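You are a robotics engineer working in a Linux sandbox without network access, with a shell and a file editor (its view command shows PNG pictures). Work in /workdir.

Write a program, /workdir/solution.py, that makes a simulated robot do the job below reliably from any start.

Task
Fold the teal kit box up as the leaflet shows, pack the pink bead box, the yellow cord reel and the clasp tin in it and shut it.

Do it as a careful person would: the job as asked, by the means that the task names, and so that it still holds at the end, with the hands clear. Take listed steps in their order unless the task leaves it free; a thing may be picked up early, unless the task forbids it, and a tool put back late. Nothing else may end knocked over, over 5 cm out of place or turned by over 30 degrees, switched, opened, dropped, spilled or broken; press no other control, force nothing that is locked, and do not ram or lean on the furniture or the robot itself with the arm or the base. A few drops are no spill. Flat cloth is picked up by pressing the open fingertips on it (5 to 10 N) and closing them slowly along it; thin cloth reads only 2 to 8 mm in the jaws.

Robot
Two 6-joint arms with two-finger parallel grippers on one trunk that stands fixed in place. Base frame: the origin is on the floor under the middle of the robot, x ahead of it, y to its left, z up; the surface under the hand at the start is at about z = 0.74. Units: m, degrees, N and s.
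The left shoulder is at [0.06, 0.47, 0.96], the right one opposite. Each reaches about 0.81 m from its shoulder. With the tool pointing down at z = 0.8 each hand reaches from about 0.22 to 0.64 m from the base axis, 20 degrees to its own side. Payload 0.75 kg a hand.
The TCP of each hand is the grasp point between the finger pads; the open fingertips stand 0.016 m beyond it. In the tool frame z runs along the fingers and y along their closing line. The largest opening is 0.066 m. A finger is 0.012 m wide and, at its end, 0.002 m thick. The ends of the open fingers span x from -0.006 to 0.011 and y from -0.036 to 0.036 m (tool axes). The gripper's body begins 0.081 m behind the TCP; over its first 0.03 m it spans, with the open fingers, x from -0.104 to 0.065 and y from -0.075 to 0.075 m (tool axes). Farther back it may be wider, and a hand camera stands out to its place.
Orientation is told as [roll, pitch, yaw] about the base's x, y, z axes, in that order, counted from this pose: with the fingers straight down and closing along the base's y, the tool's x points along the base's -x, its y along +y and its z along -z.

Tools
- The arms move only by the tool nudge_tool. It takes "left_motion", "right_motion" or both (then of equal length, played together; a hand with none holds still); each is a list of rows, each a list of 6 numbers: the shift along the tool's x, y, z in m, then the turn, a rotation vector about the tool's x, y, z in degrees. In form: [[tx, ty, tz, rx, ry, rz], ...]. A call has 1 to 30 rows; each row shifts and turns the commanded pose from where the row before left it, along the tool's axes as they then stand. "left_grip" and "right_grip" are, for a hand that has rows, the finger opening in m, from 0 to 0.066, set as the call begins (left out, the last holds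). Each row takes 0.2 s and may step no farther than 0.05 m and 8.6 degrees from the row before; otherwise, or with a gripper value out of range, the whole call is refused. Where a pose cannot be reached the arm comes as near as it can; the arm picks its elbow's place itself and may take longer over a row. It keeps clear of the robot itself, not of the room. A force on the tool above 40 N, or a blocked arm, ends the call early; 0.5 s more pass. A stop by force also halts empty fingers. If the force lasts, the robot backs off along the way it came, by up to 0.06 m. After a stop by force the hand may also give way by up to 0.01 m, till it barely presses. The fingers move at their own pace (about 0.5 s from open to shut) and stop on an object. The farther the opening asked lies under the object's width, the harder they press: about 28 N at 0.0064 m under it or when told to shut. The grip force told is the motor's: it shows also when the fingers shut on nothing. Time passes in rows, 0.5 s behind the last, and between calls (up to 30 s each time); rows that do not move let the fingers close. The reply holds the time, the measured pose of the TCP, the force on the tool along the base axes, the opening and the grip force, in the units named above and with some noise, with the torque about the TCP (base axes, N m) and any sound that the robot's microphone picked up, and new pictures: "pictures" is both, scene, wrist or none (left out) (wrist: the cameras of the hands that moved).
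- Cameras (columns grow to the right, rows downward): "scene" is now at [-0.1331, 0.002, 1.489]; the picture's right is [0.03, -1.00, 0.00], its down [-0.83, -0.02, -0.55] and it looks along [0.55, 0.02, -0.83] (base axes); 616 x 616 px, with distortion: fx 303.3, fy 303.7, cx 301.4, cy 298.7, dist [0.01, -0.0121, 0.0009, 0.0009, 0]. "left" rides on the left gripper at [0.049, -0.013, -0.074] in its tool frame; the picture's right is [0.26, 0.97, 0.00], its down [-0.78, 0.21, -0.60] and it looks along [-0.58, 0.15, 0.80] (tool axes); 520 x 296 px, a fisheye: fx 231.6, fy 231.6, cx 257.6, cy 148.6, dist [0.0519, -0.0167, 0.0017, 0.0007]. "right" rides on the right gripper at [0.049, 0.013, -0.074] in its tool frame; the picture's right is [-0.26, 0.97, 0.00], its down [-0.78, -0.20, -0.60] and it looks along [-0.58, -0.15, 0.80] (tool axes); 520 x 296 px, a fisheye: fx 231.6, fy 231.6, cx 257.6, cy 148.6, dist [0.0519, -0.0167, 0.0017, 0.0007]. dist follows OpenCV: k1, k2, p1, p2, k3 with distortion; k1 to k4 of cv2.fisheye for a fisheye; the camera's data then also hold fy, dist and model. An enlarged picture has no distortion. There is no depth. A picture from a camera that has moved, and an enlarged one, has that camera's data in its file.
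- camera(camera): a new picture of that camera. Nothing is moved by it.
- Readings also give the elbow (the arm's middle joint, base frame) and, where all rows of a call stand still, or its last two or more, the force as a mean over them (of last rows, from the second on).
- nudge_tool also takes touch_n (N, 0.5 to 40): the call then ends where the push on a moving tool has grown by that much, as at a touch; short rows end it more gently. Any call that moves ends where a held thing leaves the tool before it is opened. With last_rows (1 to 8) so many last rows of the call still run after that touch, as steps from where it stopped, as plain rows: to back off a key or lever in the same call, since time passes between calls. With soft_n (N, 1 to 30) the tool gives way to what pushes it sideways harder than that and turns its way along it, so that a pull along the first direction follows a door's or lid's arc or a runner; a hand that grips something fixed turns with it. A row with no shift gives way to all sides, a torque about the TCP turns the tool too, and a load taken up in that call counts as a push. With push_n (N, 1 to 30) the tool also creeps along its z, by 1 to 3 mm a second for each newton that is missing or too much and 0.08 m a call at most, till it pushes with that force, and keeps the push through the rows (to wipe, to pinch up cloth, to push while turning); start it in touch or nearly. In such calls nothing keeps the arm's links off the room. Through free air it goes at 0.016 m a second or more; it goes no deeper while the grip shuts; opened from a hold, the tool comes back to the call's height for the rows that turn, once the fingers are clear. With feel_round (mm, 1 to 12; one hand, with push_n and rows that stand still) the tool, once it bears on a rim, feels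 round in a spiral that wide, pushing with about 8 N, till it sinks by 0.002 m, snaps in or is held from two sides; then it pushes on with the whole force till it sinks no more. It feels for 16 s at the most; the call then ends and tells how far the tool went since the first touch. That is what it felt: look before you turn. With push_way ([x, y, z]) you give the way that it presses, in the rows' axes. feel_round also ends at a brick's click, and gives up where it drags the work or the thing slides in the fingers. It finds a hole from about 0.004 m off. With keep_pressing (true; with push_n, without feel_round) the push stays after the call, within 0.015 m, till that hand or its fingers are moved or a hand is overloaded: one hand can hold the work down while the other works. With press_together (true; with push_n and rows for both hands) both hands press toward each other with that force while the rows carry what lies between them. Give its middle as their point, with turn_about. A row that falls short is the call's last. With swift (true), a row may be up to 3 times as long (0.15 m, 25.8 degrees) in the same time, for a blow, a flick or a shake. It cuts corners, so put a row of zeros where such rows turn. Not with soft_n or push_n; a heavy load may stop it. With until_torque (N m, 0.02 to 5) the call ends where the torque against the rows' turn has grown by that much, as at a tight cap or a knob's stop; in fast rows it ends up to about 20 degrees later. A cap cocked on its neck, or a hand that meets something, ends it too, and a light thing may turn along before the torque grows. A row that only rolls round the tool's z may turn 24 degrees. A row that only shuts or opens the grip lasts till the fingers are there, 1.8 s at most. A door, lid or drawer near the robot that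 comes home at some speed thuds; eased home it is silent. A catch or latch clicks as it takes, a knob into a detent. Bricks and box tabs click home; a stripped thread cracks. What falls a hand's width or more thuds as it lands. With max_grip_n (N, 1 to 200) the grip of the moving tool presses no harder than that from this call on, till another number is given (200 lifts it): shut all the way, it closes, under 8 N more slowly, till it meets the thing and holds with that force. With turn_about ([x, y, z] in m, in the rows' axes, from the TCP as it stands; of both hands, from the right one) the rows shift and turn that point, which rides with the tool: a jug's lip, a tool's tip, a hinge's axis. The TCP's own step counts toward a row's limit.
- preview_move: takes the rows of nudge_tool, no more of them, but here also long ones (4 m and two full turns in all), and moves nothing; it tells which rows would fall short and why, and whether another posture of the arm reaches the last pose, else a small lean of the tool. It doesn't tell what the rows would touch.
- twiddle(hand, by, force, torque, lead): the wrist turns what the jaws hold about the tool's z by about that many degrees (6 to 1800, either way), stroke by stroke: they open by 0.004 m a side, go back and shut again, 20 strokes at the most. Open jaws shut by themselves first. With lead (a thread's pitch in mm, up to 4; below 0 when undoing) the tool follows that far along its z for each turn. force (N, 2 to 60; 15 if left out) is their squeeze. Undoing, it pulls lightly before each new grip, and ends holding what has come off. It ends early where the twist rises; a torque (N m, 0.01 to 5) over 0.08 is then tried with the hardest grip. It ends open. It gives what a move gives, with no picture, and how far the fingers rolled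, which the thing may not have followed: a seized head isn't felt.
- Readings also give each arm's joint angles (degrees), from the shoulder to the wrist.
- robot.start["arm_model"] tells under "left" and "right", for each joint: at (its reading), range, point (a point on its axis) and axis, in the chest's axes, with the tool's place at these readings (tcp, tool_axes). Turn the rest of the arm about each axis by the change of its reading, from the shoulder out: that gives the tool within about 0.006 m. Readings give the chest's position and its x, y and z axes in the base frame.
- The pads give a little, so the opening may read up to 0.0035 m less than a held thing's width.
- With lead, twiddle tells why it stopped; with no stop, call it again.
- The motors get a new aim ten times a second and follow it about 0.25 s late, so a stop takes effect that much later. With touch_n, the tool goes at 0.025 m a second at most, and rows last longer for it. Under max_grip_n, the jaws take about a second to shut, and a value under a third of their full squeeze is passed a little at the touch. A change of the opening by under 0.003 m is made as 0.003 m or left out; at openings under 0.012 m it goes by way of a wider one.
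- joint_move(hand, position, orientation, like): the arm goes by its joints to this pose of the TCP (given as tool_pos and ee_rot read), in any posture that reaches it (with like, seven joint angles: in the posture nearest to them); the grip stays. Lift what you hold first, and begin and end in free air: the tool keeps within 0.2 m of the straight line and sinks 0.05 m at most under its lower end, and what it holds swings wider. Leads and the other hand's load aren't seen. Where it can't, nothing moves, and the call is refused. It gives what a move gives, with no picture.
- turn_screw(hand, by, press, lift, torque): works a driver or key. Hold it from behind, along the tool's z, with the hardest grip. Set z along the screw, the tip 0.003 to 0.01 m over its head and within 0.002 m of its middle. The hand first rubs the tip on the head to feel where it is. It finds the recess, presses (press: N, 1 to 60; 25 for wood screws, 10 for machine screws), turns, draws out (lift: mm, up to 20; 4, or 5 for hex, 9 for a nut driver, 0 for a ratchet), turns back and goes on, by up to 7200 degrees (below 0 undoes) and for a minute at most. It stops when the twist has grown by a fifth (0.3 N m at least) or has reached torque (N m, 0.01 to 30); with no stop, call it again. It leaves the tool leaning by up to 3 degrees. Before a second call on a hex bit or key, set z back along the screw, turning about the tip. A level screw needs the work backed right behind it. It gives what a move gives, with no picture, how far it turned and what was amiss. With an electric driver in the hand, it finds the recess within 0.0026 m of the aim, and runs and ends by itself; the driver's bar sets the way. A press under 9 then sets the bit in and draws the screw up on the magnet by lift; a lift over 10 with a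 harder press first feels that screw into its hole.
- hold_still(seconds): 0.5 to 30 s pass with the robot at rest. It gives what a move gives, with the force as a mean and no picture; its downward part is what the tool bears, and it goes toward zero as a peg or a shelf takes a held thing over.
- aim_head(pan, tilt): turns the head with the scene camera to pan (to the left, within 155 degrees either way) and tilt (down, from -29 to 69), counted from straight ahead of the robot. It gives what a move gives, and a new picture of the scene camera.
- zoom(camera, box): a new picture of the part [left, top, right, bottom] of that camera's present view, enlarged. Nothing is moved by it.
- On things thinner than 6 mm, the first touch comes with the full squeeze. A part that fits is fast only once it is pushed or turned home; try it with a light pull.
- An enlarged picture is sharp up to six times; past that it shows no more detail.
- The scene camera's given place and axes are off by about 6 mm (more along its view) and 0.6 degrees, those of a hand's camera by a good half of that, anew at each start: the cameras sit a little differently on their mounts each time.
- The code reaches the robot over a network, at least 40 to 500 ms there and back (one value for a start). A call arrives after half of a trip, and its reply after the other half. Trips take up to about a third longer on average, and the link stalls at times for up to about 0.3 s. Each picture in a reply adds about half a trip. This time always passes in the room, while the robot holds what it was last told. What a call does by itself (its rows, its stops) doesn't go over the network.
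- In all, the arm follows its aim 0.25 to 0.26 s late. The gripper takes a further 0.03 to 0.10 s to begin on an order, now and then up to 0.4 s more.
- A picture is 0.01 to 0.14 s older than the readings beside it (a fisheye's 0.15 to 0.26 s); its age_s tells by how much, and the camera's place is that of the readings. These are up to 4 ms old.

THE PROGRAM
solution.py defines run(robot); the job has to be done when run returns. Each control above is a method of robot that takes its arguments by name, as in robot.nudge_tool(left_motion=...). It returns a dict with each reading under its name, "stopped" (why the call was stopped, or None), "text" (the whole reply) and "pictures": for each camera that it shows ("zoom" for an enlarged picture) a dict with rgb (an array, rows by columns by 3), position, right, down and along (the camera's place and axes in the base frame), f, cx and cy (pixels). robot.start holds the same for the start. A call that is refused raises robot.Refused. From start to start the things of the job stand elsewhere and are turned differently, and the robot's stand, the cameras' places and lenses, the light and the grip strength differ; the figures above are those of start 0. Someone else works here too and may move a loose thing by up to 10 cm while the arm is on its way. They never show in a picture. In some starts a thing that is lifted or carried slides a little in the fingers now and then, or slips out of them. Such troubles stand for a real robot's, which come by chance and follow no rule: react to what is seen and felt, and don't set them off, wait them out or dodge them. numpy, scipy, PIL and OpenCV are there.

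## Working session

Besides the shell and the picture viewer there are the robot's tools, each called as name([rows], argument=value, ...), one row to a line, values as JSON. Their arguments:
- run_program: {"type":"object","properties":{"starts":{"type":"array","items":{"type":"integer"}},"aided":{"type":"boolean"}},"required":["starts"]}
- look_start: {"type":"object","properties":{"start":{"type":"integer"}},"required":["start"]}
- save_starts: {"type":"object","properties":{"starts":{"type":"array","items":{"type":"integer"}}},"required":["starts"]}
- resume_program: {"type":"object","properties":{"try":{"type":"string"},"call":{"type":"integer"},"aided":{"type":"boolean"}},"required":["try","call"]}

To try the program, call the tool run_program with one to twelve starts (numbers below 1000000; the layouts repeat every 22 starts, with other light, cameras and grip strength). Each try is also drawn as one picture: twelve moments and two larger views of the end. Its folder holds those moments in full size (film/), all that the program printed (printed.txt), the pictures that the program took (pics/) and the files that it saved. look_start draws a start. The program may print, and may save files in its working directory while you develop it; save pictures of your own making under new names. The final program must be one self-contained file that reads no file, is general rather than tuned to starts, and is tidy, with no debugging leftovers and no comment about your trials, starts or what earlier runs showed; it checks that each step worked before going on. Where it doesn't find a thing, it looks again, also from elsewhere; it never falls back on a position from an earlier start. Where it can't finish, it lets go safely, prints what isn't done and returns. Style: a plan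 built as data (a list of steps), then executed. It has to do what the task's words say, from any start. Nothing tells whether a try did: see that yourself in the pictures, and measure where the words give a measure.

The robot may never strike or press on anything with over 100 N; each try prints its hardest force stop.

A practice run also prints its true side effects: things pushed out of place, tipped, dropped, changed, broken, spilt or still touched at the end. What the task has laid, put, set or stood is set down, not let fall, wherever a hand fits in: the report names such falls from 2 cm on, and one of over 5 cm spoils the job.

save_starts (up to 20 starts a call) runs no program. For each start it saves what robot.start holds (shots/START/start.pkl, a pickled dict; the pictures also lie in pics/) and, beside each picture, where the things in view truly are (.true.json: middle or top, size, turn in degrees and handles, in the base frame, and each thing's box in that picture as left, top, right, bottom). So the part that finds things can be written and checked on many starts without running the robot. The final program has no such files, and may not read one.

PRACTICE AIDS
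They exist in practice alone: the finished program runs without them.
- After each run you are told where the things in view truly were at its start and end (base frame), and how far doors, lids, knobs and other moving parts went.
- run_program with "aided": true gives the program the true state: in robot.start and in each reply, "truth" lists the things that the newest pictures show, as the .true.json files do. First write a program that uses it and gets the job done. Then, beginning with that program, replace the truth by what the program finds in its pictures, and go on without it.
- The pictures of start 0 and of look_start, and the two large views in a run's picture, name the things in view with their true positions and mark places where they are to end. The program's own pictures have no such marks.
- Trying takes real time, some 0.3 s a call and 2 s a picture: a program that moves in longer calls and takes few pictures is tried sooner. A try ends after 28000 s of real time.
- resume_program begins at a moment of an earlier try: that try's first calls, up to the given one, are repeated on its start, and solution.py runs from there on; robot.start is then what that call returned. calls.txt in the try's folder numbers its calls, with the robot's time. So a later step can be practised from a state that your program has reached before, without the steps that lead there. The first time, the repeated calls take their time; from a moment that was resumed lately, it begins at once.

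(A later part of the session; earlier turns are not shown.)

View /workdir/tmp/a.png

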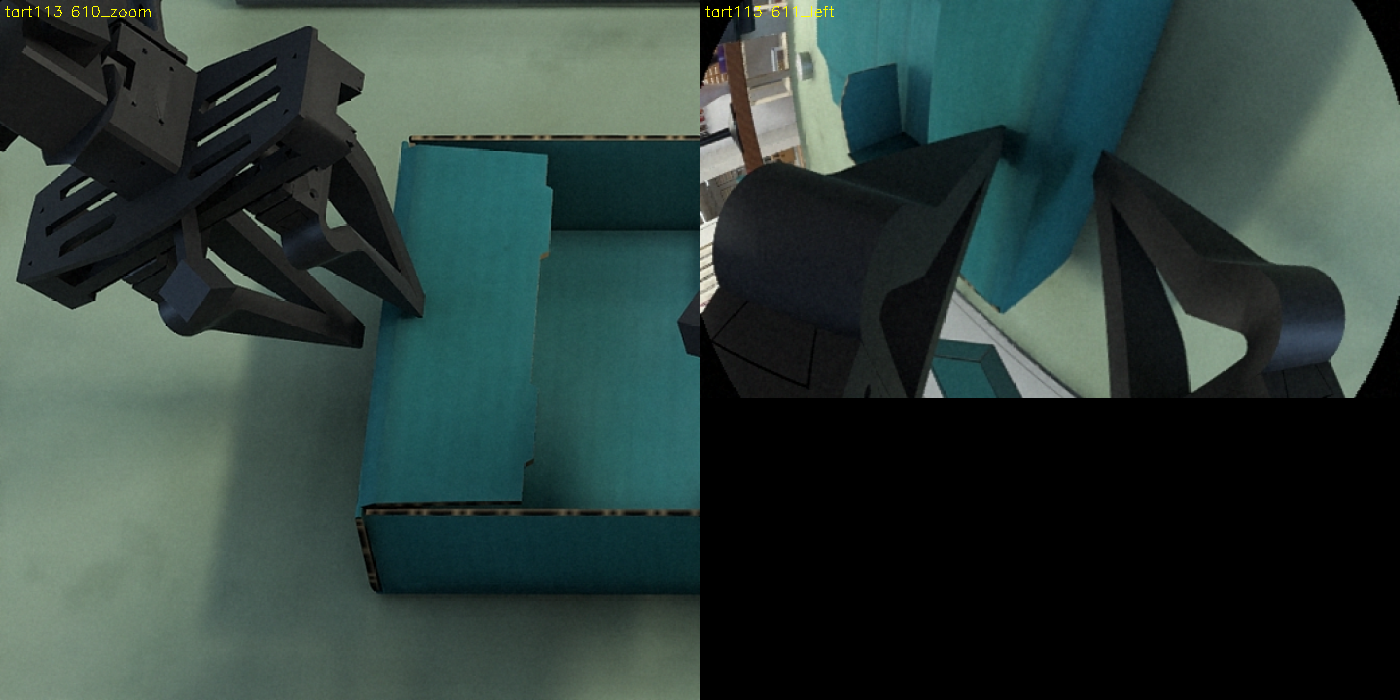

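resume_program(try="099_start113", call=550, aided=true)

```text
start 113: the program ran to its end; ended at 764 s after 2 calls; force stops 0; side effects: kb box inner is still touched; kb box right side is still touched; picture: runs/103_start113/film.png
truly, at the start (base frame, m): teal kit box middle [0.427, 0.072, 0.741], turned 160.0 degrees; pink bead box middle [0.34, 0.351, 0.75], turned -2.0 degrees; teal kit box inside top [0.426, 0.07, 0.743], turned 160.0 degrees; yellow cord reel middle [0.49, 0.353, 0.75], turned -31.0 degrees; clasp tin middle [0.387, -0.326, 0.749], turned -109.0 degrees; teal kit box right front ear middle [0.36, 0.216, 0.741], turned to -0.0 degrees (shut 90.0, open 0.0); teal kit box inner wall middle [0.487, 0.233, 0.741], turned to -0.0 degrees (shut 90.0, open 0.0); teal kit box wall top middle [0.477, 0.206, 0.741], turned to -0.0 degrees (shut 90.0, open 0.0); teal kit box front wall middle [0.466, 0.178, 0.741], turned to -0.0 degrees (shut 90.0, open 0.0); teal kit box right lid wing middle [0.252, -0.103, 0.741], turned to 0.0 degrees (shut 90.0, open 0.0); teal kit box right back ear middle [0.282, 0.006, 0.741], turned to 0.0 degrees (shut 90.0, open 0.0); teal kit box lid middle [0.349, -0.136, 0.741], turned to 0.0 degrees (shut 90.0, open 0.0); teal kit box back wall middle [0.387, -0.035, 0.741], turned to -0.0 degrees (shut 90.0, open 0.0); teal kit box right side middle [0.321, 0.111, 0.741], turned to 0.0 degrees (shut 90.0, open 0.0); teal kit box lid flap middle [0.313, -0.233, 0.741], turned to 0.0 degrees (shut 90.0, open 0.0); teal kit box left lid wing middle [0.444, -0.175, 0.741], turned to 0.0 degrees (shut 90.0, open 0.0)
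truly, at the end (base frame, m): teal kit box middle [0.39, 0.053, 0.741], turned 180.0 degrees; pink bead box middle [0.401, 0.465, 0.75], turned 2.0 degrees; teal kit box inside top [0.39, 0.051, 0.743], turned 180.0 degrees; yellow cord reel middle [0.49, 0.353, 0.75], turned -31.0 degrees; clasp tin middle [0.499, -0.364, 0.749], turned -108.0 degrees; teal kit box wall top middle [0.391, 0.138, 0.798], turned to 16.6 degrees (shut 90.0, open 0.0); teal kit box inner wall middle [0.391, 0.121, 0.822], turned to 20.2 degrees (shut 90.0, open 0.0); teal kit box front wall middle [0.391, 0.139, 0.768], turned to 90.6 degrees (shut 90.0, open 0.0); teal kit box right side middle [0.305, 0.053, 0.768], turned to 91.5 degrees (shut 90.0, open 0.0); teal kit box left front ear middle [0.451, 0.134, 0.771], turned to 92.1 degrees (shut 90.0, open 0.0); teal kit box right front ear middle [0.334, 0.135, 0.767], turned to 92.6 degrees (shut 90.0, open 0.0); teal kit box back wall middle [0.39, -0.061, 0.741], turned to 0.1 degrees (shut 90.0, open 0.0); teal kit box left side middle [0.479, 0.052, 0.768], turned to 85.0 degrees (shut 90.0, open 0.0); teal kit box left back ear middle [0.45, -0.033, 0.77], turned to 86.3 degrees (shut 90.0, open 0.0); teal kit box right lid wing middle [0.287, -0.172, 0.742], turned to 0.4 degrees (shut 90.0, open 0.0); teal kit box lid middle [0.389, -0.169, 0.742], turned to -0.1 degrees (shut 90.0, open 0.0)
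truly, parts that move: teal kit box right front ear turns from 90 (shut) to 0 (open) degrees: -0 at the start, -0 to 92.6 on the way, 92.6 at the end; teal kit box inner wall turns from 90 (shut) to 0 (open) degrees: -0 at the start, -0 to 20.2 on the way, 20.2 at the end; teal kit box wall top turns from 90 (shut) to 0 (open) degrees: -0 at the start, -0 to 16.6 on the way, 16.6 at the end; teal kit box front wall turns from 90 (shut) to 0 (open) degrees: -0 at the start, -0 to 90.6 on the way, 90.6 at the end; teal kit box right lid wing turns from 90 (shut) to 0 (open) degrees: 0 at the start, 0 to 0.4 on the way, 0.4 at the end; teal kit box right back ear turns from 90 (shut) to 0 (open) degrees: 0 at the start, 0 to 88.7 on the way, 88.7 at the end; teal kit box lid turns from 90 (shut) to 0 (open) degrees: 0 at the start, -0.1 to 0 on the way, -0.1 at the end; teal kit box back wall turns from 90 (shut) to 0 (open) degrees: -0 at the start, -0 to 0.1 on the way, 0.1 at the end
```

resume_program(try="099_start113", call=551, aided=true)

```text
start 113: the program ran to its end; ended at 765 s after 2 calls; force stops 0; side effects: kb box inner is still touched; kb box right side is still touched; picture: runs/104_start113/film.png
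truly, at the start (base frame, m): teal kit box middle [0.427, 0.072, 0.741], turned 160.0 degrees; pink bead box middle [0.34, 0.351, 0.75], turned -2.0 degrees; teal kit box inside top [0.426, 0.07, 0.743], turned 160.0 degrees; yellow cord reel middle [0.49, 0.353, 0.75], turned -31.0 degrees; clasp tin middle [0.387, -0.326, 0.749], turned -109.0 degrees; teal kit box right front ear middle [0.36, 0.216, 0.741], turned to -0.0 degrees (shut 90.0, open 0.0); teal kit box inner wall middle [0.487, 0.233, 0.741], turned to -0.0 degrees (shut 90.0, open 0.0); teal kit box wall top middle [0.477, 0.206, 0.741], turned to -0.0 degrees (shut 90.0, open 0.0); teal kit box front wall middle [0.466, 0.178, 0.741], turned to -0.0 degrees (shut 90.0, open 0.0); teal kit box right lid wing middle [0.252, -0.103, 0.741], turned to 0.0 degrees (shut 90.0, open 0.0); teal kit box right back ear middle [0.282, 0.006, 0.741], turned to 0.0 degrees (shut 90.0, open 0.0); teal kit box lid middle [0.349, -0.136, 0.741], turned to 0.0 degrees (shut 90.0, open 0.0); teal kit box back wall middle [0.387, -0.035, 0.741], turned to -0.0 degrees (shut 90.0, open 0.0); teal kit box right side middle [0.321, 0.111, 0.741], turned to 0.0 degrees (shut 90.0, open 0.0); teal kit box lid flap middle [0.313, -0.233, 0.741], turned to 0.0 degrees (shut 90.0, open 0.0); teal kit box left lid wing middle [0.444, -0.175, 0.741], turned to 0.0 degrees (shut 90.0, open 0.0)
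truly, at the end (base frame, m): teal kit box middle [0.39, 0.053, 0.741], turned 180.0 degrees; pink bead box middle [0.401, 0.465, 0.75], turned 2.0 degrees; teal kit box inside top [0.39, 0.051, 0.743], turned 180.0 degrees; yellow cord reel middle [0.49, 0.353, 0.75], turned -31.0 degrees; clasp tin middle [0.499, -0.364, 0.749], turned -108.0 degrees; teal kit box wall top middle [0.391, 0.136, 0.798], turned to 30.8 degrees (shut 90.0, open 0.0); teal kit box inner wall middle [0.391, 0.112, 0.814], turned to 27.2 degrees (shut 90.0, open 0.0); teal kit box front wall middle [0.391, 0.139, 0.768], turned to 91.1 degrees (shut 90.0, open 0.0); teal kit box right back ear middle [0.334, -0.031, 0.767], turned to 88.7 degrees (shut 90.0, open 0.0); teal kit box right side middle [0.305, 0.053, 0.768], turned to 91.4 degrees (shut 90.0, open 0.0); teal kit box left front ear middle [0.451, 0.13, 0.771], turned to 100.7 degrees (shut 90.0, open 0.0); teal kit box right front ear middle [0.333, 0.127, 0.767], turned to 107.6 degrees (shut 90.0, open 0.0); teal kit box back wall middle [0.39, -0.061, 0.741], turned to 0.1 degrees (shut 90.0, open 0.0); teal kit box left side middle [0.479, 0.052, 0.768], turned to 84.8 degrees (shut 90.0, open 0.0); teal kit box left back ear middle [0.45, -0.033, 0.771], turned to 86.3 degrees (shut 90.0, open 0.0); teal kit box right lid wing middle [0.287, -0.172, 0.742], turned to 0.4 degrees (shut 90.0, open 0.0)
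truly, parts that move: teal kit box right front ear turns from 90 (shut) to 0 (open) degrees: -0 at the start, -0 to 107.6 on the way, 107.6 at the end; teal kit box inner wall turns from 90 (shut) to 0 (open) degrees: -0 at the start, -0 to 27.2 on the way, 27.2 at the end; teal kit box wall top turns from 90 (shut) to 0 (open) degrees: -0 at the start, -0 to 30.8 on the way, 30.8 at the end; teal kit box front wall turns from 90 (shut) to 0 (open) degrees: -0 at the start, -0 to 91.1 on the way, 91.1 at the end; teal kit box right lid wing turns from 90 (shut) to 0 (open) degrees: 0 at the start, 0 to 0.4 on the way, 0.4 at the end; teal kit box right back ear turns from 90 (shut) to 0 (open) degrees: 0 at the start, 0 to 88.7 on the way, 88.7 at the end; teal kit box lid turns from 90 (shut) to 0 (open) degrees: 0 at the start, -0.1 to 0 on the way, -0.1 at the end; teal kit box back wall turns from 90 (shut) to 0 (open) degrees: -0 at the start, -0 to 0.1 on the way, 0.1 at the end
```

resume_program(try="099_start113", call=552, aided=true)

```text
start 113: the program ran to its end; ended at 767 s after 2 calls; force stops 0; side effects: kb box inner is still touched; kb box right side is still touched; picture: runs/105_start113/film.png
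truly, at the start (base frame, m): teal kit box middle [0.427, 0.072, 0.741], turned 160.0 degrees; pink bead box middle [0.34, 0.351, 0.75], turned -2.0 degrees; teal kit box inside top [0.426, 0.07, 0.743], turned 160.0 degrees; yellow cord reel middle [0.49, 0.353, 0.75], turned -31.0 degrees; clasp tin middle [0.387, -0.326, 0.749], turned -109.0 degrees; teal kit box right front ear middle [0.36, 0.216, 0.741], turned to -0.0 degrees (shut 90.0, open 0.0); teal kit box inner wall middle [0.487, 0.233, 0.741], turned to -0.0 degrees (shut 90.0, open 0.0); teal kit box wall top middle [0.477, 0.206, 0.741], turned to -0.0 degrees (shut 90.0, open 0.0); teal kit box front wall middle [0.466, 0.178, 0.741], turned to -0.0 degrees (shut 90.0, open 0.0); teal kit box right lid wing middle [0.252, -0.103, 0.741], turned to 0.0 degrees (shut 90.0, open 0.0); teal kit box right back ear middle [0.282, 0.006, 0.741], turned to 0.0 degrees (shut 90.0, open 0.0); teal kit box lid middle [0.349, -0.136, 0.741], turned to 0.0 degrees (shut 90.0, open 0.0); teal kit box back wall middle [0.387, -0.035, 0.741], turned to -0.0 degrees (shut 90.0, open 0.0); teal kit box right side middle [0.321, 0.111, 0.741], turned to 0.0 degrees (shut 90.0, open 0.0); teal kit box lid flap middle [0.313, -0.233, 0.741], turned to 0.0 degrees (shut 90.0, open 0.0); teal kit box left lid wing middle [0.444, -0.175, 0.741], turned to 0.0 degrees (shut 90.0, open 0.0)
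truly, at the end (base frame, m): teal kit box middle [0.39, 0.053, 0.741], turned 180.0 degrees; pink bead box middle [0.401, 0.465, 0.75], turned 2.0 degrees; teal kit box inside top [0.39, 0.051, 0.743], turned 180.0 degrees; yellow cord reel middle [0.49, 0.353, 0.75], turned -31.0 degrees; clasp tin middle [0.499, -0.364, 0.749], turned -108.0 degrees; teal kit box wall top middle [0.391, 0.135, 0.796], turned to 63.4 degrees (shut 90.0, open 0.0); teal kit box front wall middle [0.391, 0.139, 0.768], turned to 91.1 degrees (shut 90.0, open 0.0); teal kit box inner wall middle [0.391, 0.106, 0.797], turned to 27.2 degrees (shut 90.0, open 0.0); teal kit box right back ear middle [0.334, -0.031, 0.767], turned to 88.7 degrees (shut 90.0, open 0.0); teal kit box right side middle [0.305, 0.053, 0.768], turned to 91.4 degrees (shut 90.0, open 0.0); teal kit box right front ear middle [0.333, 0.128, 0.767], turned to 107.0 degrees (shut 90.0, open 0.0); teal kit box back wall middle [0.39, -0.061, 0.741], turned to 0.1 degrees (shut 90.0, open 0.0); teal kit box left side middle [0.479, 0.052, 0.768], turned to 84.8 degrees (shut 90.0, open 0.0); teal kit box left back ear middle [0.45, -0.033, 0.771], turned to 86.3 degrees (shut 90.0, open 0.0); teal kit box right lid wing middle [0.287, -0.172, 0.742], turned to 0.4 degrees (shut 90.0, open 0.0); teal kit box lid middle [0.389, -0.169, 0.742], turned to -0.1 degrees (shut 90.0, open 0.0)
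truly, parts that move: teal kit box right front ear turns from 90 (shut) to 0 (open) degrees: -0 at the start, -0 to 107 on the way, 107 at the end; teal kit box inner wall turns from 90 (shut) to 0 (open) degrees: -0 at the start, -0 to 27.2 on the way, 27.2 at the end; teal kit box wall top turns from 90 (shut) to 0 (open) degrees: -0 at the start, -0 to 63.4 on the way, 63.4 at the end; teal kit box front wall turns from 90 (shut) to 0 (open) degrees: -0 at the start, -0 to 91.1 on the way, 91.1 at the end; teal kit box right lid wing turns from 90 (shut) to 0 (open) degrees: 0 at the start, 0 to 0.4 on the way, 0.4 at the end; teal kit box right back ear turns from 90 (shut) to 0 (open) degrees: 0 at the start, 0 to 88.7 on the way, 88.7 at the end; teal kit box lid turns from 90 (shut) to 0 (open) degrees: 0 at the start, -0.1 to 0 on the way, -0.1 at the end; teal kit box back wall turns from 90 (shut) to 0 (open) degrees: -0 at the start, -0 to 0.1 on the way, 0.1 at the end
```

```bash
cd /workdir; for r in 103 104 105; do grep -a "tips\|wall top" runs/${r}_start113/log.txt | cut -c1-330; done; for r in 135 157 116; do echo $r; sed -n '/-- lock_front/,$p' runs/100_start$r/log.txt | grep aim | head -5 | cut -c1-190; done
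```

```text
tips [ 2.7 17.  49.2] [ 2.8 -6.2 67.2] 29.4 [-2.8  6.7  3.1]
[('wall top', 16.6), ('inner wall', 20.2), ('right back ear', 88.7), ('front wall', 90.6), ('right side', 91.5), ('left front ear', 92.0), ('right front ear', 92.5), ('back wall', 0.1), ('left side', 85.0), ('left back ear', 86.3), ('right lid wing', 0.4), ('lid', -0.1), ('left lid wing', 0.2)] [390.4  52.6  -0.3]
tips [ 3.1 12.5 46. ] [  3.1 -11.2  64.4] 30.0 [-1.2  7.9  9.4]
[('wall top', 30.6), ('inner wall', 27.2), ('front wall', 91.1), ('right back ear', 88.7), ('right side', 91.4), ('left front ear', 100.7), ('right front ear', 107.5), ('back wall', 0.1), ('left side', 84.8), ('left back ear', 86.3), ('right lid wing', 0.4), ('lid', -0.1)] [390.4  52.6  -0.3]
tips [ 3.1  8.6 38.5] [  3.1 -15.7  57.3] 30.700000000000003 [-1.9  3.9 11.1]
[('wall top', 63.4), ('front wall', 91.1), ('inner wall', 27.2), ('right back ear', 88.7), ('right side', 91.4), ('left front ear', 99.8), ('right front ear', 107.0), ('back wall', 0.1), ('left side', 84.8), ('left back ear', 86.3), ('right lid wing', 0.4), ('lid', -0.1)] [390.4  52.6  -0.3]
135
  #544 aim [-10.6  69.3] f1=[-6.  68.8] f2=[17.4 50.7] a=-38 w=30 F=[7. 2.] fw=90 wt=10 iw=25 ls=86 rs=92 lfe=90 rfe=90 [0.5 2. ]
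  #545 aim [-16.   63.6] f1=[-11.4  65.4] f2=[12.3 47. ] a=-38 w=30 F=[ 7. 10.] fw=91 wt=23 iw=34 ls=86 rs=92 lfe=94 rfe=95 [0.5 2. ]
  #546 aim [-19.4  55.8] f1=[-16.   59.1] f2=[ 8.2 40.3] a=-38 w=31 F=[ 3. 11.] fw=91 wt=53 iw=34 ls=86 rs=92 lfe=95 rfe=96 [0.5 1. ]
  #547 aim [-20.3  48.1] f1=[-16.5  50.7] f2=[ 7.8 31.8] a=-38 w=31 F=[ 0. 10.] fw=90 wt=87 iw=33 ls=89 rs=91 lfe=94 rfe=90 [0.5 1. ]
  #548 aim [-26.5  42. ] f1=[-29.   46.8] f2=[ 5.2 32.7] a=-22 w=37 F=[2. 4.] fw=90 wt=84 iw=29 ls=89 rs=91 lfe=90 rfe=90 [0.5 2. ]
157
  #538 aim [-10.6  69.3] f1=[-6.1 69.4] f2=[17.2 51.5] a=-38 w=29 F=[6. 3.] fw=90 wt=9 iw=22 ls=85 rs=91 lfe=90 rfe=90 [1.9 2. ]
  #539 aim [-16.   63.6] f1=[-12.4  65.6] f2=[11.4 47.1] a=-38 w=30 F=[9. 9.] fw=91 wt=24 iw=33 ls=85 rs=91 lfe=94 rfe=95 [0.9 2. ]
  #540 aim [-19.4  55.8] f1=[-17.   59.2] f2=[ 7.5 40.2] a=-38 w=31 F=[ 2. 10.] fw=91 wt=52 iw=33 ls=85 rs=91 lfe=94 rfe=98 [0.9 1. ]
  #541 aim [-20.3  48.1] f1=[-17.9  52.1] f2=[ 6.9 32.8] a=-38 w=31 F=[ 1. 10.] fw=90 wt=79 iw=33 ls=88 rs=91 lfe=94 rfe=90 [0.9 1. ]
  #542 aim [-26.5  42. ] f1=[-28.1  48.5] f2=[ 6.5 34.1] a=-23 w=38 F=[2. 6.] fw=90 wt=80 iw=29 ls=89 rs=91 lfe=92 rfe=90 [0.9 2. ]
116
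  #503 aim [-10.6  69.3] f1=[-6.5 69. ] f2=[16.7 50.9] a=-38 w=29 F=[6. 3.] fw=90 wt=10 iw=24 ls=84 rs=91 lfe=91 rfe=90 [3.5 2. ]
  #504 aim [-16.   63.6] f1=[-12.6  65.1] f2=[11.3 46.6] a=-38 w=30 F=[ 7. 10.] fw=91 wt=26 iw=35 ls=84 rs=91 lfe=95 rfe=100 [2.5 1. ]
  #505 aim [-19.4  55.8] f1=[-16.9  58.3] f2=[ 7.5 39.4] a=-38 w=31 F=[ 3. 11.] fw=91 wt=57 iw=35 ls=84 rs=91 lfe=96 rfe=102 [2.5 1. ]
  #506 aim [-20.3  48.1] f1=[-17.8  56.8] f2=[ 6.7 37.6] a=-38 w=31 F=[ 8. 18.] fw=91 wt=61 iw=36 ls=85 rs=91 lfe=97 rfe=103 [2.5 1. ]
  #507 aim [-26.5  42. ] f1=[-29.3  51.5] f2=[ 5.1 36.9] a=-23 w=37 F=[4. 9.] fw=91 wt=63 iw=44 ls=86 rs=91 lfe=96 rfe=98 [2.5 1. ]
```

```bash
cd /workdir; sed -n '/=== 9/,$p' runs/100_start116/log.txt | cut -c1-170; ls runs/100_start1*/job_05*.pkl runs/100_start116/job_04*; grep -h "z[0-9]" <(dev/s 09) | awk '{print $1,$5}' | tr '\n' ' '
```

```text
=== 9 fold the front wall up and lock the inner wall #484 t=671 real=363
   look 80 #492 [395.2  54.2  -0.3] err [-3.6 -3.2 -0.1] ns=91(91)
  -- lift_front
  #495 aim [120   4] f1=[120.6   3.1] f2=[120.6   3.1] a=-38 w=0 F=[1. 2.] fw=0 wt=3 iw=17 ls=85 rs=91 lfe=84 rfe=85 [4.3 2. ]
  #496 aim [-38.7  82.8] f1=[-35.4  82.3] f2=[-35.4  82.3] a=-38 w=0 F=[6. 2.] fw=90 wt=17 iw=40 ls=84 rs=91 lfe=91 rfe=90 [2.3 2. ]
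  #497 aim [76.8 68.9] f1=[76.3 68.4] f2=[76.3 68.4] a=-38 w=0 F=[-0.  1.] fw=45 wt=5 iw=19 ls=84 rs=91 lfe=85 rfe=88 [2.3 2. ]
   look 75/53 #499 [398.8  53.   -1. ] err [-3.6 -3.4  0. ] fw=45(45) iw=16(19)
  -- lock_front
  #503 aim [-10.6  69.3] f1=[-6.5 69. ] f2=[16.7 50.9] a=-38 w=29 F=[6. 3.] fw=90 wt=10 iw=24 ls=84 rs=91 lfe=91 rfe=90 [3.5 2. ]
  #504 aim [-16.   63.6] f1=[-12.6  65.1] f2=[11.3 46.6] a=-38 w=30 F=[ 7. 10.] fw=91 wt=26 iw=35 ls=84 rs=91 lfe=95 rfe=100 [2.5 1. ]
  #505 aim [-19.4  55.8] f1=[-16.9  58.3] f2=[ 7.5 39.4] a=-38 w=31 F=[ 3. 11.] fw=91 wt=57 iw=35 ls=84 rs=91 lfe=96 rfe=102 [2.5 1. ]
  #506 aim [-20.3  48.1] f1=[-17.8  56.8] f2=[ 6.7 37.6] a=-38 w=31 F=[ 8. 18.] fw=91 wt=61 iw=36 ls=85 rs=91 lfe=97 rfe=103 [2.5 1. ]
  #507 aim [-26.5  42. ] f1=[-29.3  51.5] f2=[ 5.1 36.9] a=-23 w=37 F=[4. 9.] fw=91 wt=63 iw=44 ls=86 rs=91 lfe=96 rfe=98 [2.5 1. ]
  #508 aim [-31.5  31.7] f1=[-34.7  38.3] f2=[ 2.3 34.1] a=-6 w=37 F=[1. 4.] fw=90 wt=79 iw=46 ls=88 rs=91 lfe=93 rfe=90 [2.5 2. ]
  #509 aim [-33.8  22.5] f1=[-36.7  26.9] f2=[ 2.9 33.6] a=10 w=40 F=[2. 4.] fw=90 wt=92 iw=43 ls=90 rs=91 lfe=92 rfe=90 [2.5 2. ]
    > #510 stopped in row 4 (left hand): the held thing left the tool; the commanded pose is now the measured one
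  #512 aim [-25.5  12.8] f1=[-25.4  15.5] f2=[ 2.6 20.4] a=10 w=28 F=[-0.  5.] fw=90 wt=98 iw=59 ls=90 rs=90 lfe=90 rfe=90 [2.5 2. ]
  #513 aim [-18.7  14. ] f1=[-22.4  15.7] f2=[ 2.6 20. ] a=10 w=25 F=[-5. -2.] fw=90 wt=91 iw=69 ls=90 rs=90 lfe=92 rfe=92 [3.5 2. ]
  #514 aim [-12.7  15. ] f1=[-17.6  17.8] f2=[ 1.9 21. ] a=9 w=20 F=[-4.  0.] fw=90 wt=77 iw=90 ls=90 rs=90 lfe=92 rfe=92 [2.5 2. ]
  #515 aim [-6.8 16.1] f1=[-10.8  18.9] f2=[ 1.5 20.9] a=9 w=12 F=[-4.  0.] fw=90 wt=69 iw=108 ls=90 rs=90 lfe=91 rfe=91 [2.5 2. ]
  #516 aim [-7 16] f1=[-8.6 18.8] f2=[ 1.6 20.4] a=9 w=10 F=[-3. -0.] fw=90 wt=69 iw=111 ls=90 rs=90 lfe=90 rfe=90 [2.5 2. ]
  #517 aim [-9 16] f1=[-8.9 19. ] f2=[-0.3 18.6] a=-3 w=9 F=[-5.  1.] fw=90 wt=69 iw=111 ls=90 rs=90 lfe=90 rfe=90 [2.5 2. ]
    > #518 heard: click, click
  #518 aim [-9 12] f1=[-8.4  8. ] f2=[1.1 7.6] a=-3 w=10 F=[-7. 14.] fw=90 wt=82 iw=99 ls=90 rs=89 lfe=90 rfe=90 [3.4 1. ]
  #519 aim [-14  16] f1=[-13.7  12.7] f2=[ 7.6 12.9] a=1 w=21 F=[ 2. -1.] fw=90 wt=81 iw=98 ls=90 rs=89 lfe=90 rfe=90 [3.4 2. ]
  #520 aim [-36 100] f1=[-34.5  98.6] f2=[31.4 98.9] a=0 w=66 F=[ 0. -3.] fw=90 wt=81 iw=98 ls=90 rs=89 lfe=90 rfe=90 [3.4 2. ]
   look 92 #526 [397.9  53.2   0.6] err [-4.1 -3.5 -0.1] fw=93(90) wt=90(81) iw=90(98)
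## done: fold the front wall up and lock the inner wall
=== end #527 t=746 real=413
runs/100_start113/job_0525.pkl
runs/100_start113/job_0527.pkl
runs/100_start113/job_0571.pkl
runs/100_start116/job_0414.pkl
runs/100_start116/job_0482.pkl
runs/100_start116/job_0484.pkl
runs/100_start116/job_0527.pkl
runs/100_start135/job_0523.pkl
runs/100_start135/job_0525.pkl
runs/100_start135/job_0568.pkl
runs/100_start157/job_0518.pkl
runs/100_start157/job_0520.pkl
runs/100_start157/job_0562.pkl
094_start22 z2.9/2.2 094_start23 z2.3/2.8 094_start24 z2.7/2.2 094_start25 z2.6/2.4 094_start29 z2.9/2.3 094_start31 z2.1/2.7 094_start35 z2.4/2.5 094_start36 z2.2/1.6 094_start39 z2.9/2.4 094_start41 z2.7/3.0 094_start42 z2.1/1.1 097_start31 z1.7 098_start45 z1.6/3.2 098_start48 z2.3/2.1 098_start49 z2.3/2.9 098_start50 z2.9/2.0 098_start52 z1.9/2.1 098_start54 z2.2/2.9 098_start55 z2.1/2.2 098_start56 z2.1/2.7 098_start59 z2.1/1.8 098_start60 z2.6/2.1 098_start62 z2.3/2.6 098_start65 z1.9/2.2 
```

resume_program(try="099_start113", call=556, aided=true)

```text
start 113: the program ran to its end; ended at 774 s after 2 calls; force stops 0; side effects: kb box front is still touched; kb box inner is still touched; kb box right side is still touched; picture: runs/106_start113/film.png
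truly, at the start (base frame, m): teal kit box middle [0.427, 0.072, 0.741], turned 160.0 degrees; pink bead box middle [0.34, 0.351, 0.75], turned -2.0 degrees; teal kit box inside top [0.426, 0.07, 0.743], turned 160.0 degrees; yellow cord reel middle [0.49, 0.353, 0.75], turned -31.0 degrees; clasp tin middle [0.387, -0.326, 0.749], turned -109.0 degrees; teal kit box right front ear middle [0.36, 0.216, 0.741], turned to -0.0 degrees (shut 90.0, open 0.0); teal kit box inner wall middle [0.487, 0.233, 0.741], turned to -0.0 degrees (shut 90.0, open 0.0); teal kit box wall top middle [0.477, 0.206, 0.741], turned to -0.0 degrees (shut 90.0, open 0.0); teal kit box front wall middle [0.466, 0.178, 0.741], turned to -0.0 degrees (shut 90.0, open 0.0); teal kit box right lid wing middle [0.252, -0.103, 0.741], turned to 0.0 degrees (shut 90.0, open 0.0); teal kit box right back ear middle [0.282, 0.006, 0.741], turned to 0.0 degrees (shut 90.0, open 0.0); teal kit box lid middle [0.349, -0.136, 0.741], turned to 0.0 degrees (shut 90.0, open 0.0); teal kit box back wall middle [0.387, -0.035, 0.741], turned to -0.0 degrees (shut 90.0, open 0.0); teal kit box right side middle [0.321, 0.111, 0.741], turned to 0.0 degrees (shut 90.0, open 0.0); teal kit box lid flap middle [0.313, -0.233, 0.741], turned to 0.0 degrees (shut 90.0, open 0.0); teal kit box left lid wing middle [0.444, -0.175, 0.741], turned to 0.0 degrees (shut 90.0, open 0.0)
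truly, at the end (base frame, m): teal kit box middle [0.391, 0.053, 0.741], turned 180.0 degrees; pink bead box middle [0.401, 0.465, 0.75], turned 2.0 degrees; teal kit box inside top [0.391, 0.051, 0.743], turned 180.0 degrees; yellow cord reel middle [0.49, 0.353, 0.75], turned -31.0 degrees; clasp tin middle [0.499, -0.364, 0.749], turned -108.0 degrees; teal kit box inner wall middle [0.391, 0.116, 0.777], turned to 66.6 degrees (shut 90.0, open 0.0); teal kit box wall top middle [0.391, 0.136, 0.796], turned to 72.3 degrees (shut 90.0, open 0.0); teal kit box front wall middle [0.391, 0.14, 0.768], turned to 89.3 degrees (shut 90.0, open 0.0); teal kit box right side middle [0.305, 0.053, 0.768], turned to 91.6 degrees (shut 90.0, open 0.0); teal kit box right front ear middle [0.335, 0.136, 0.767], turned to 89.6 degrees (shut 90.0, open 0.0); teal kit box left side middle [0.478, 0.052, 0.768], turned to 87.5 degrees (shut 90.0, open 0.0); teal kit box back wall middle [0.39, -0.061, 0.741], turned to 0.1 degrees (shut 90.0, open 0.0); teal kit box left back ear middle [0.449, -0.033, 0.769], turned to 86.3 degrees (shut 90.0, open 0.0); teal kit box right lid wing middle [0.287, -0.172, 0.742], turned to 0.4 degrees (shut 90.0, open 0.0); teal kit box lid middle [0.39, -0.169, 0.742], turned to -0.1 degrees (shut 90.0, open 0.0); teal kit box left lid wing middle [0.492, -0.172, 0.742], turned to 0.2 degrees (shut 90.0, open 0.0)
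truly, parts that move: teal kit box right front ear turns from 90 (shut) to 0 (open) degrees: -0 at the start, -0 to 89.6 on the way, 89.6 at the end; teal kit box inner wall turns from 90 (shut) to 0 (open) degrees: -0 at the start, -0 to 66.7 on the way, 66.6 at the end; teal kit box wall top turns from 90 (shut) to 0 (open) degrees: -0 at the start, -0 to 72.3 on the way, 72.3 at the end; teal kit box front wall turns from 90 (shut) to 0 (open) degrees: -0 at the start, -0 to 91.2 on the way, 89.3 at the end; teal kit box right lid wing turns from 90 (shut) to 0 (open) degrees: 0 at the start, 0 to 0.4 on the way, 0.4 at the end; teal kit box right back ear turns from 90 (shut) to 0 (open) degrees: 0 at the start, 0 to 88.7 on the way, 88.7 at the end; teal kit box lid turns from 90 (shut) to 0 (open) degrees: 0 at the start, -0.1 to 0 on the way, -0.1 at the end; teal kit box back wall turns from 90 (shut) to 0 (open) degrees: -0 at the start, -0 to 0.1 on the way, 0.1 at the end
```

resume_program(try="099_start113", call=567, aided=true)

```text
start 113: the program ran to its end; ended at 790 s after 2 calls; force stops 0; side effects: kb box front is still touched; kb box inner is still touched; kb box right side is still touched; picture: runs/107_start113/film.png
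truly, at the start (base frame, m): teal kit box middle [0.427, 0.072, 0.741], turned 160.0 degrees; pink bead box middle [0.34, 0.351, 0.75], turned -2.0 degrees; teal kit box inside top [0.426, 0.07, 0.743], turned 160.0 degrees; yellow cord reel middle [0.49, 0.353, 0.75], turned -31.0 degrees; clasp tin middle [0.387, -0.326, 0.749], turned -109.0 degrees; teal kit box right front ear middle [0.36, 0.216, 0.741], turned to -0.0 degrees (shut 90.0, open 0.0); teal kit box inner wall middle [0.487, 0.233, 0.741], turned to -0.0 degrees (shut 90.0, open 0.0); teal kit box wall top middle [0.477, 0.206, 0.741], turned to -0.0 degrees (shut 90.0, open 0.0); teal kit box front wall middle [0.466, 0.178, 0.741], turned to -0.0 degrees (shut 90.0, open 0.0); teal kit box right lid wing middle [0.252, -0.103, 0.741], turned to 0.0 degrees (shut 90.0, open 0.0); teal kit box right back ear middle [0.282, 0.006, 0.741], turned to 0.0 degrees (shut 90.0, open 0.0); teal kit box lid middle [0.349, -0.136, 0.741], turned to 0.0 degrees (shut 90.0, open 0.0); teal kit box back wall middle [0.387, -0.035, 0.741], turned to -0.0 degrees (shut 90.0, open 0.0); teal kit box right side middle [0.321, 0.111, 0.741], turned to 0.0 degrees (shut 90.0, open 0.0); teal kit box lid flap middle [0.313, -0.233, 0.741], turned to 0.0 degrees (shut 90.0, open 0.0); teal kit box left lid wing middle [0.444, -0.175, 0.741], turned to 0.0 degrees (shut 90.0, open 0.0)
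truly, at the end (base frame, m): teal kit box middle [0.394, 0.055, 0.741], turned -180.0 degrees; pink bead box middle [0.401, 0.465, 0.75], turned 2.0 degrees; teal kit box inside top [0.394, 0.053, 0.743], turned -180.0 degrees; yellow cord reel middle [0.49, 0.353, 0.75], turned -31.0 degrees; clasp tin middle [0.499, -0.364, 0.749], turned -108.0 degrees; teal kit box front wall middle [0.393, 0.141, 0.768], turned to 90.3 degrees (shut 90.0, open 0.0); teal kit box inner wall middle [0.393, 0.135, 0.771], turned to 115.9 degrees (shut 90.0, open 0.0); teal kit box wall top middle [0.393, 0.138, 0.796], turned to 63.8 degrees (shut 90.0, open 0.0); teal kit box right back ear middle [0.338, -0.03, 0.767], turned to 88.6 degrees (shut 90.0, open 0.0); teal kit box right front ear middle [0.336, 0.137, 0.768], turned to 89.8 degrees (shut 90.0, open 0.0); teal kit box right side middle [0.307, 0.054, 0.768], turned to 90.9 degrees (shut 90.0, open 0.0); teal kit box back wall middle [0.395, -0.059, 0.742], turned to 0.1 degrees (shut 90.0, open 0.0); teal kit box left side middle [0.481, 0.055, 0.768], turned to 88.1 degrees (shut 90.0, open 0.0); teal kit box left back ear middle [0.452, -0.03, 0.769], turned to 86.2 degrees (shut 90.0, open 0.0); teal kit box right lid wing middle [0.293, -0.171, 0.742], turned to 0.4 degrees (shut 90.0, open 0.0); teal kit box lid middle [0.395, -0.167, 0.742], turned to -0.1 degrees (shut 90.0, open 0.0)
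truly, parts that move: teal kit box right front ear turns from 90 (shut) to 0 (open) degrees: -0 at the start, -0 to 89.8 on the way, 89.8 at the end; teal kit box inner wall turns from 90 (shut) to 0 (open) degrees: -0 at the start, -0 to 119.1 on the way, 115.9 at the end; teal kit box wall top turns from 90 (shut) to 0 (open) degrees: -0 at the start, -0 to 72.3 on the way, 63.8 at the end; teal kit box front wall turns from 90 (shut) to 0 (open) degrees: -0 at the start, -0 to 91.2 on the way, 90.3 at the end; teal kit box right lid wing turns from 90 (shut) to 0 (open) degrees: 0 at the start, 0 to 0.4 on the way, 0.4 at the end; teal kit box right back ear turns from 90 (shut) to 0 (open) degrees: 0 at the start, 0 to 88.7 on the way, 88.6 at the end; teal kit box lid turns from 90 (shut) to 0 (open) degrees: 0 at the start, -0.2 to 0 on the way, -0.1 at the end; teal kit box back wall turns from 90 (shut) to 0 (open) degrees: -0 at the start, -0 to 0.8 on the way, 0.1 at the end
```

```bash
cd /workdir; for r in 106 107; do grep -a "tips\|wall top" runs/${r}_start113/log.txt | cut -c1-330; done; dev/v 2 700 106_start113:0-900 107_start113:0-900
```

```text
tips [ 0.9  3.3 31.9] [  0.9 -35.4  25.3] 39.300000000000004 [-2.6  2.9  3. ]
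[('inner wall', 66.6), ('wall top', 72.3), ('front wall', 89.3), ('right back ear', 88.7), ('right side', 91.6), ('right front ear', 89.6), ('left side', 87.5), ('back wall', 0.1), ('left back ear', 86.3), ('right lid wing', 0.4), ('lid', -0.1), ('left lid wing', 0.2)] [390.6  52.6  -0.3]
tips [-0.8  2.6  7.9] [-0.8 -6.6  8.4] 9.2 [ 4.3 -6.  10.3]
[('front wall', 90.3), ('inner wall', 116.0), ('wall top', 63.7), ('right back ear', 88.6), ('right front ear', 89.8), ('right side', 90.9), ('back wall', 0.1), ('left side', 88.1), ('left back ear', 86.2), ('right lid wing', 0.4), ('lid', -0.1), ('left lid wing', 0.2)] [393.6  54.6   0.3]
4
```

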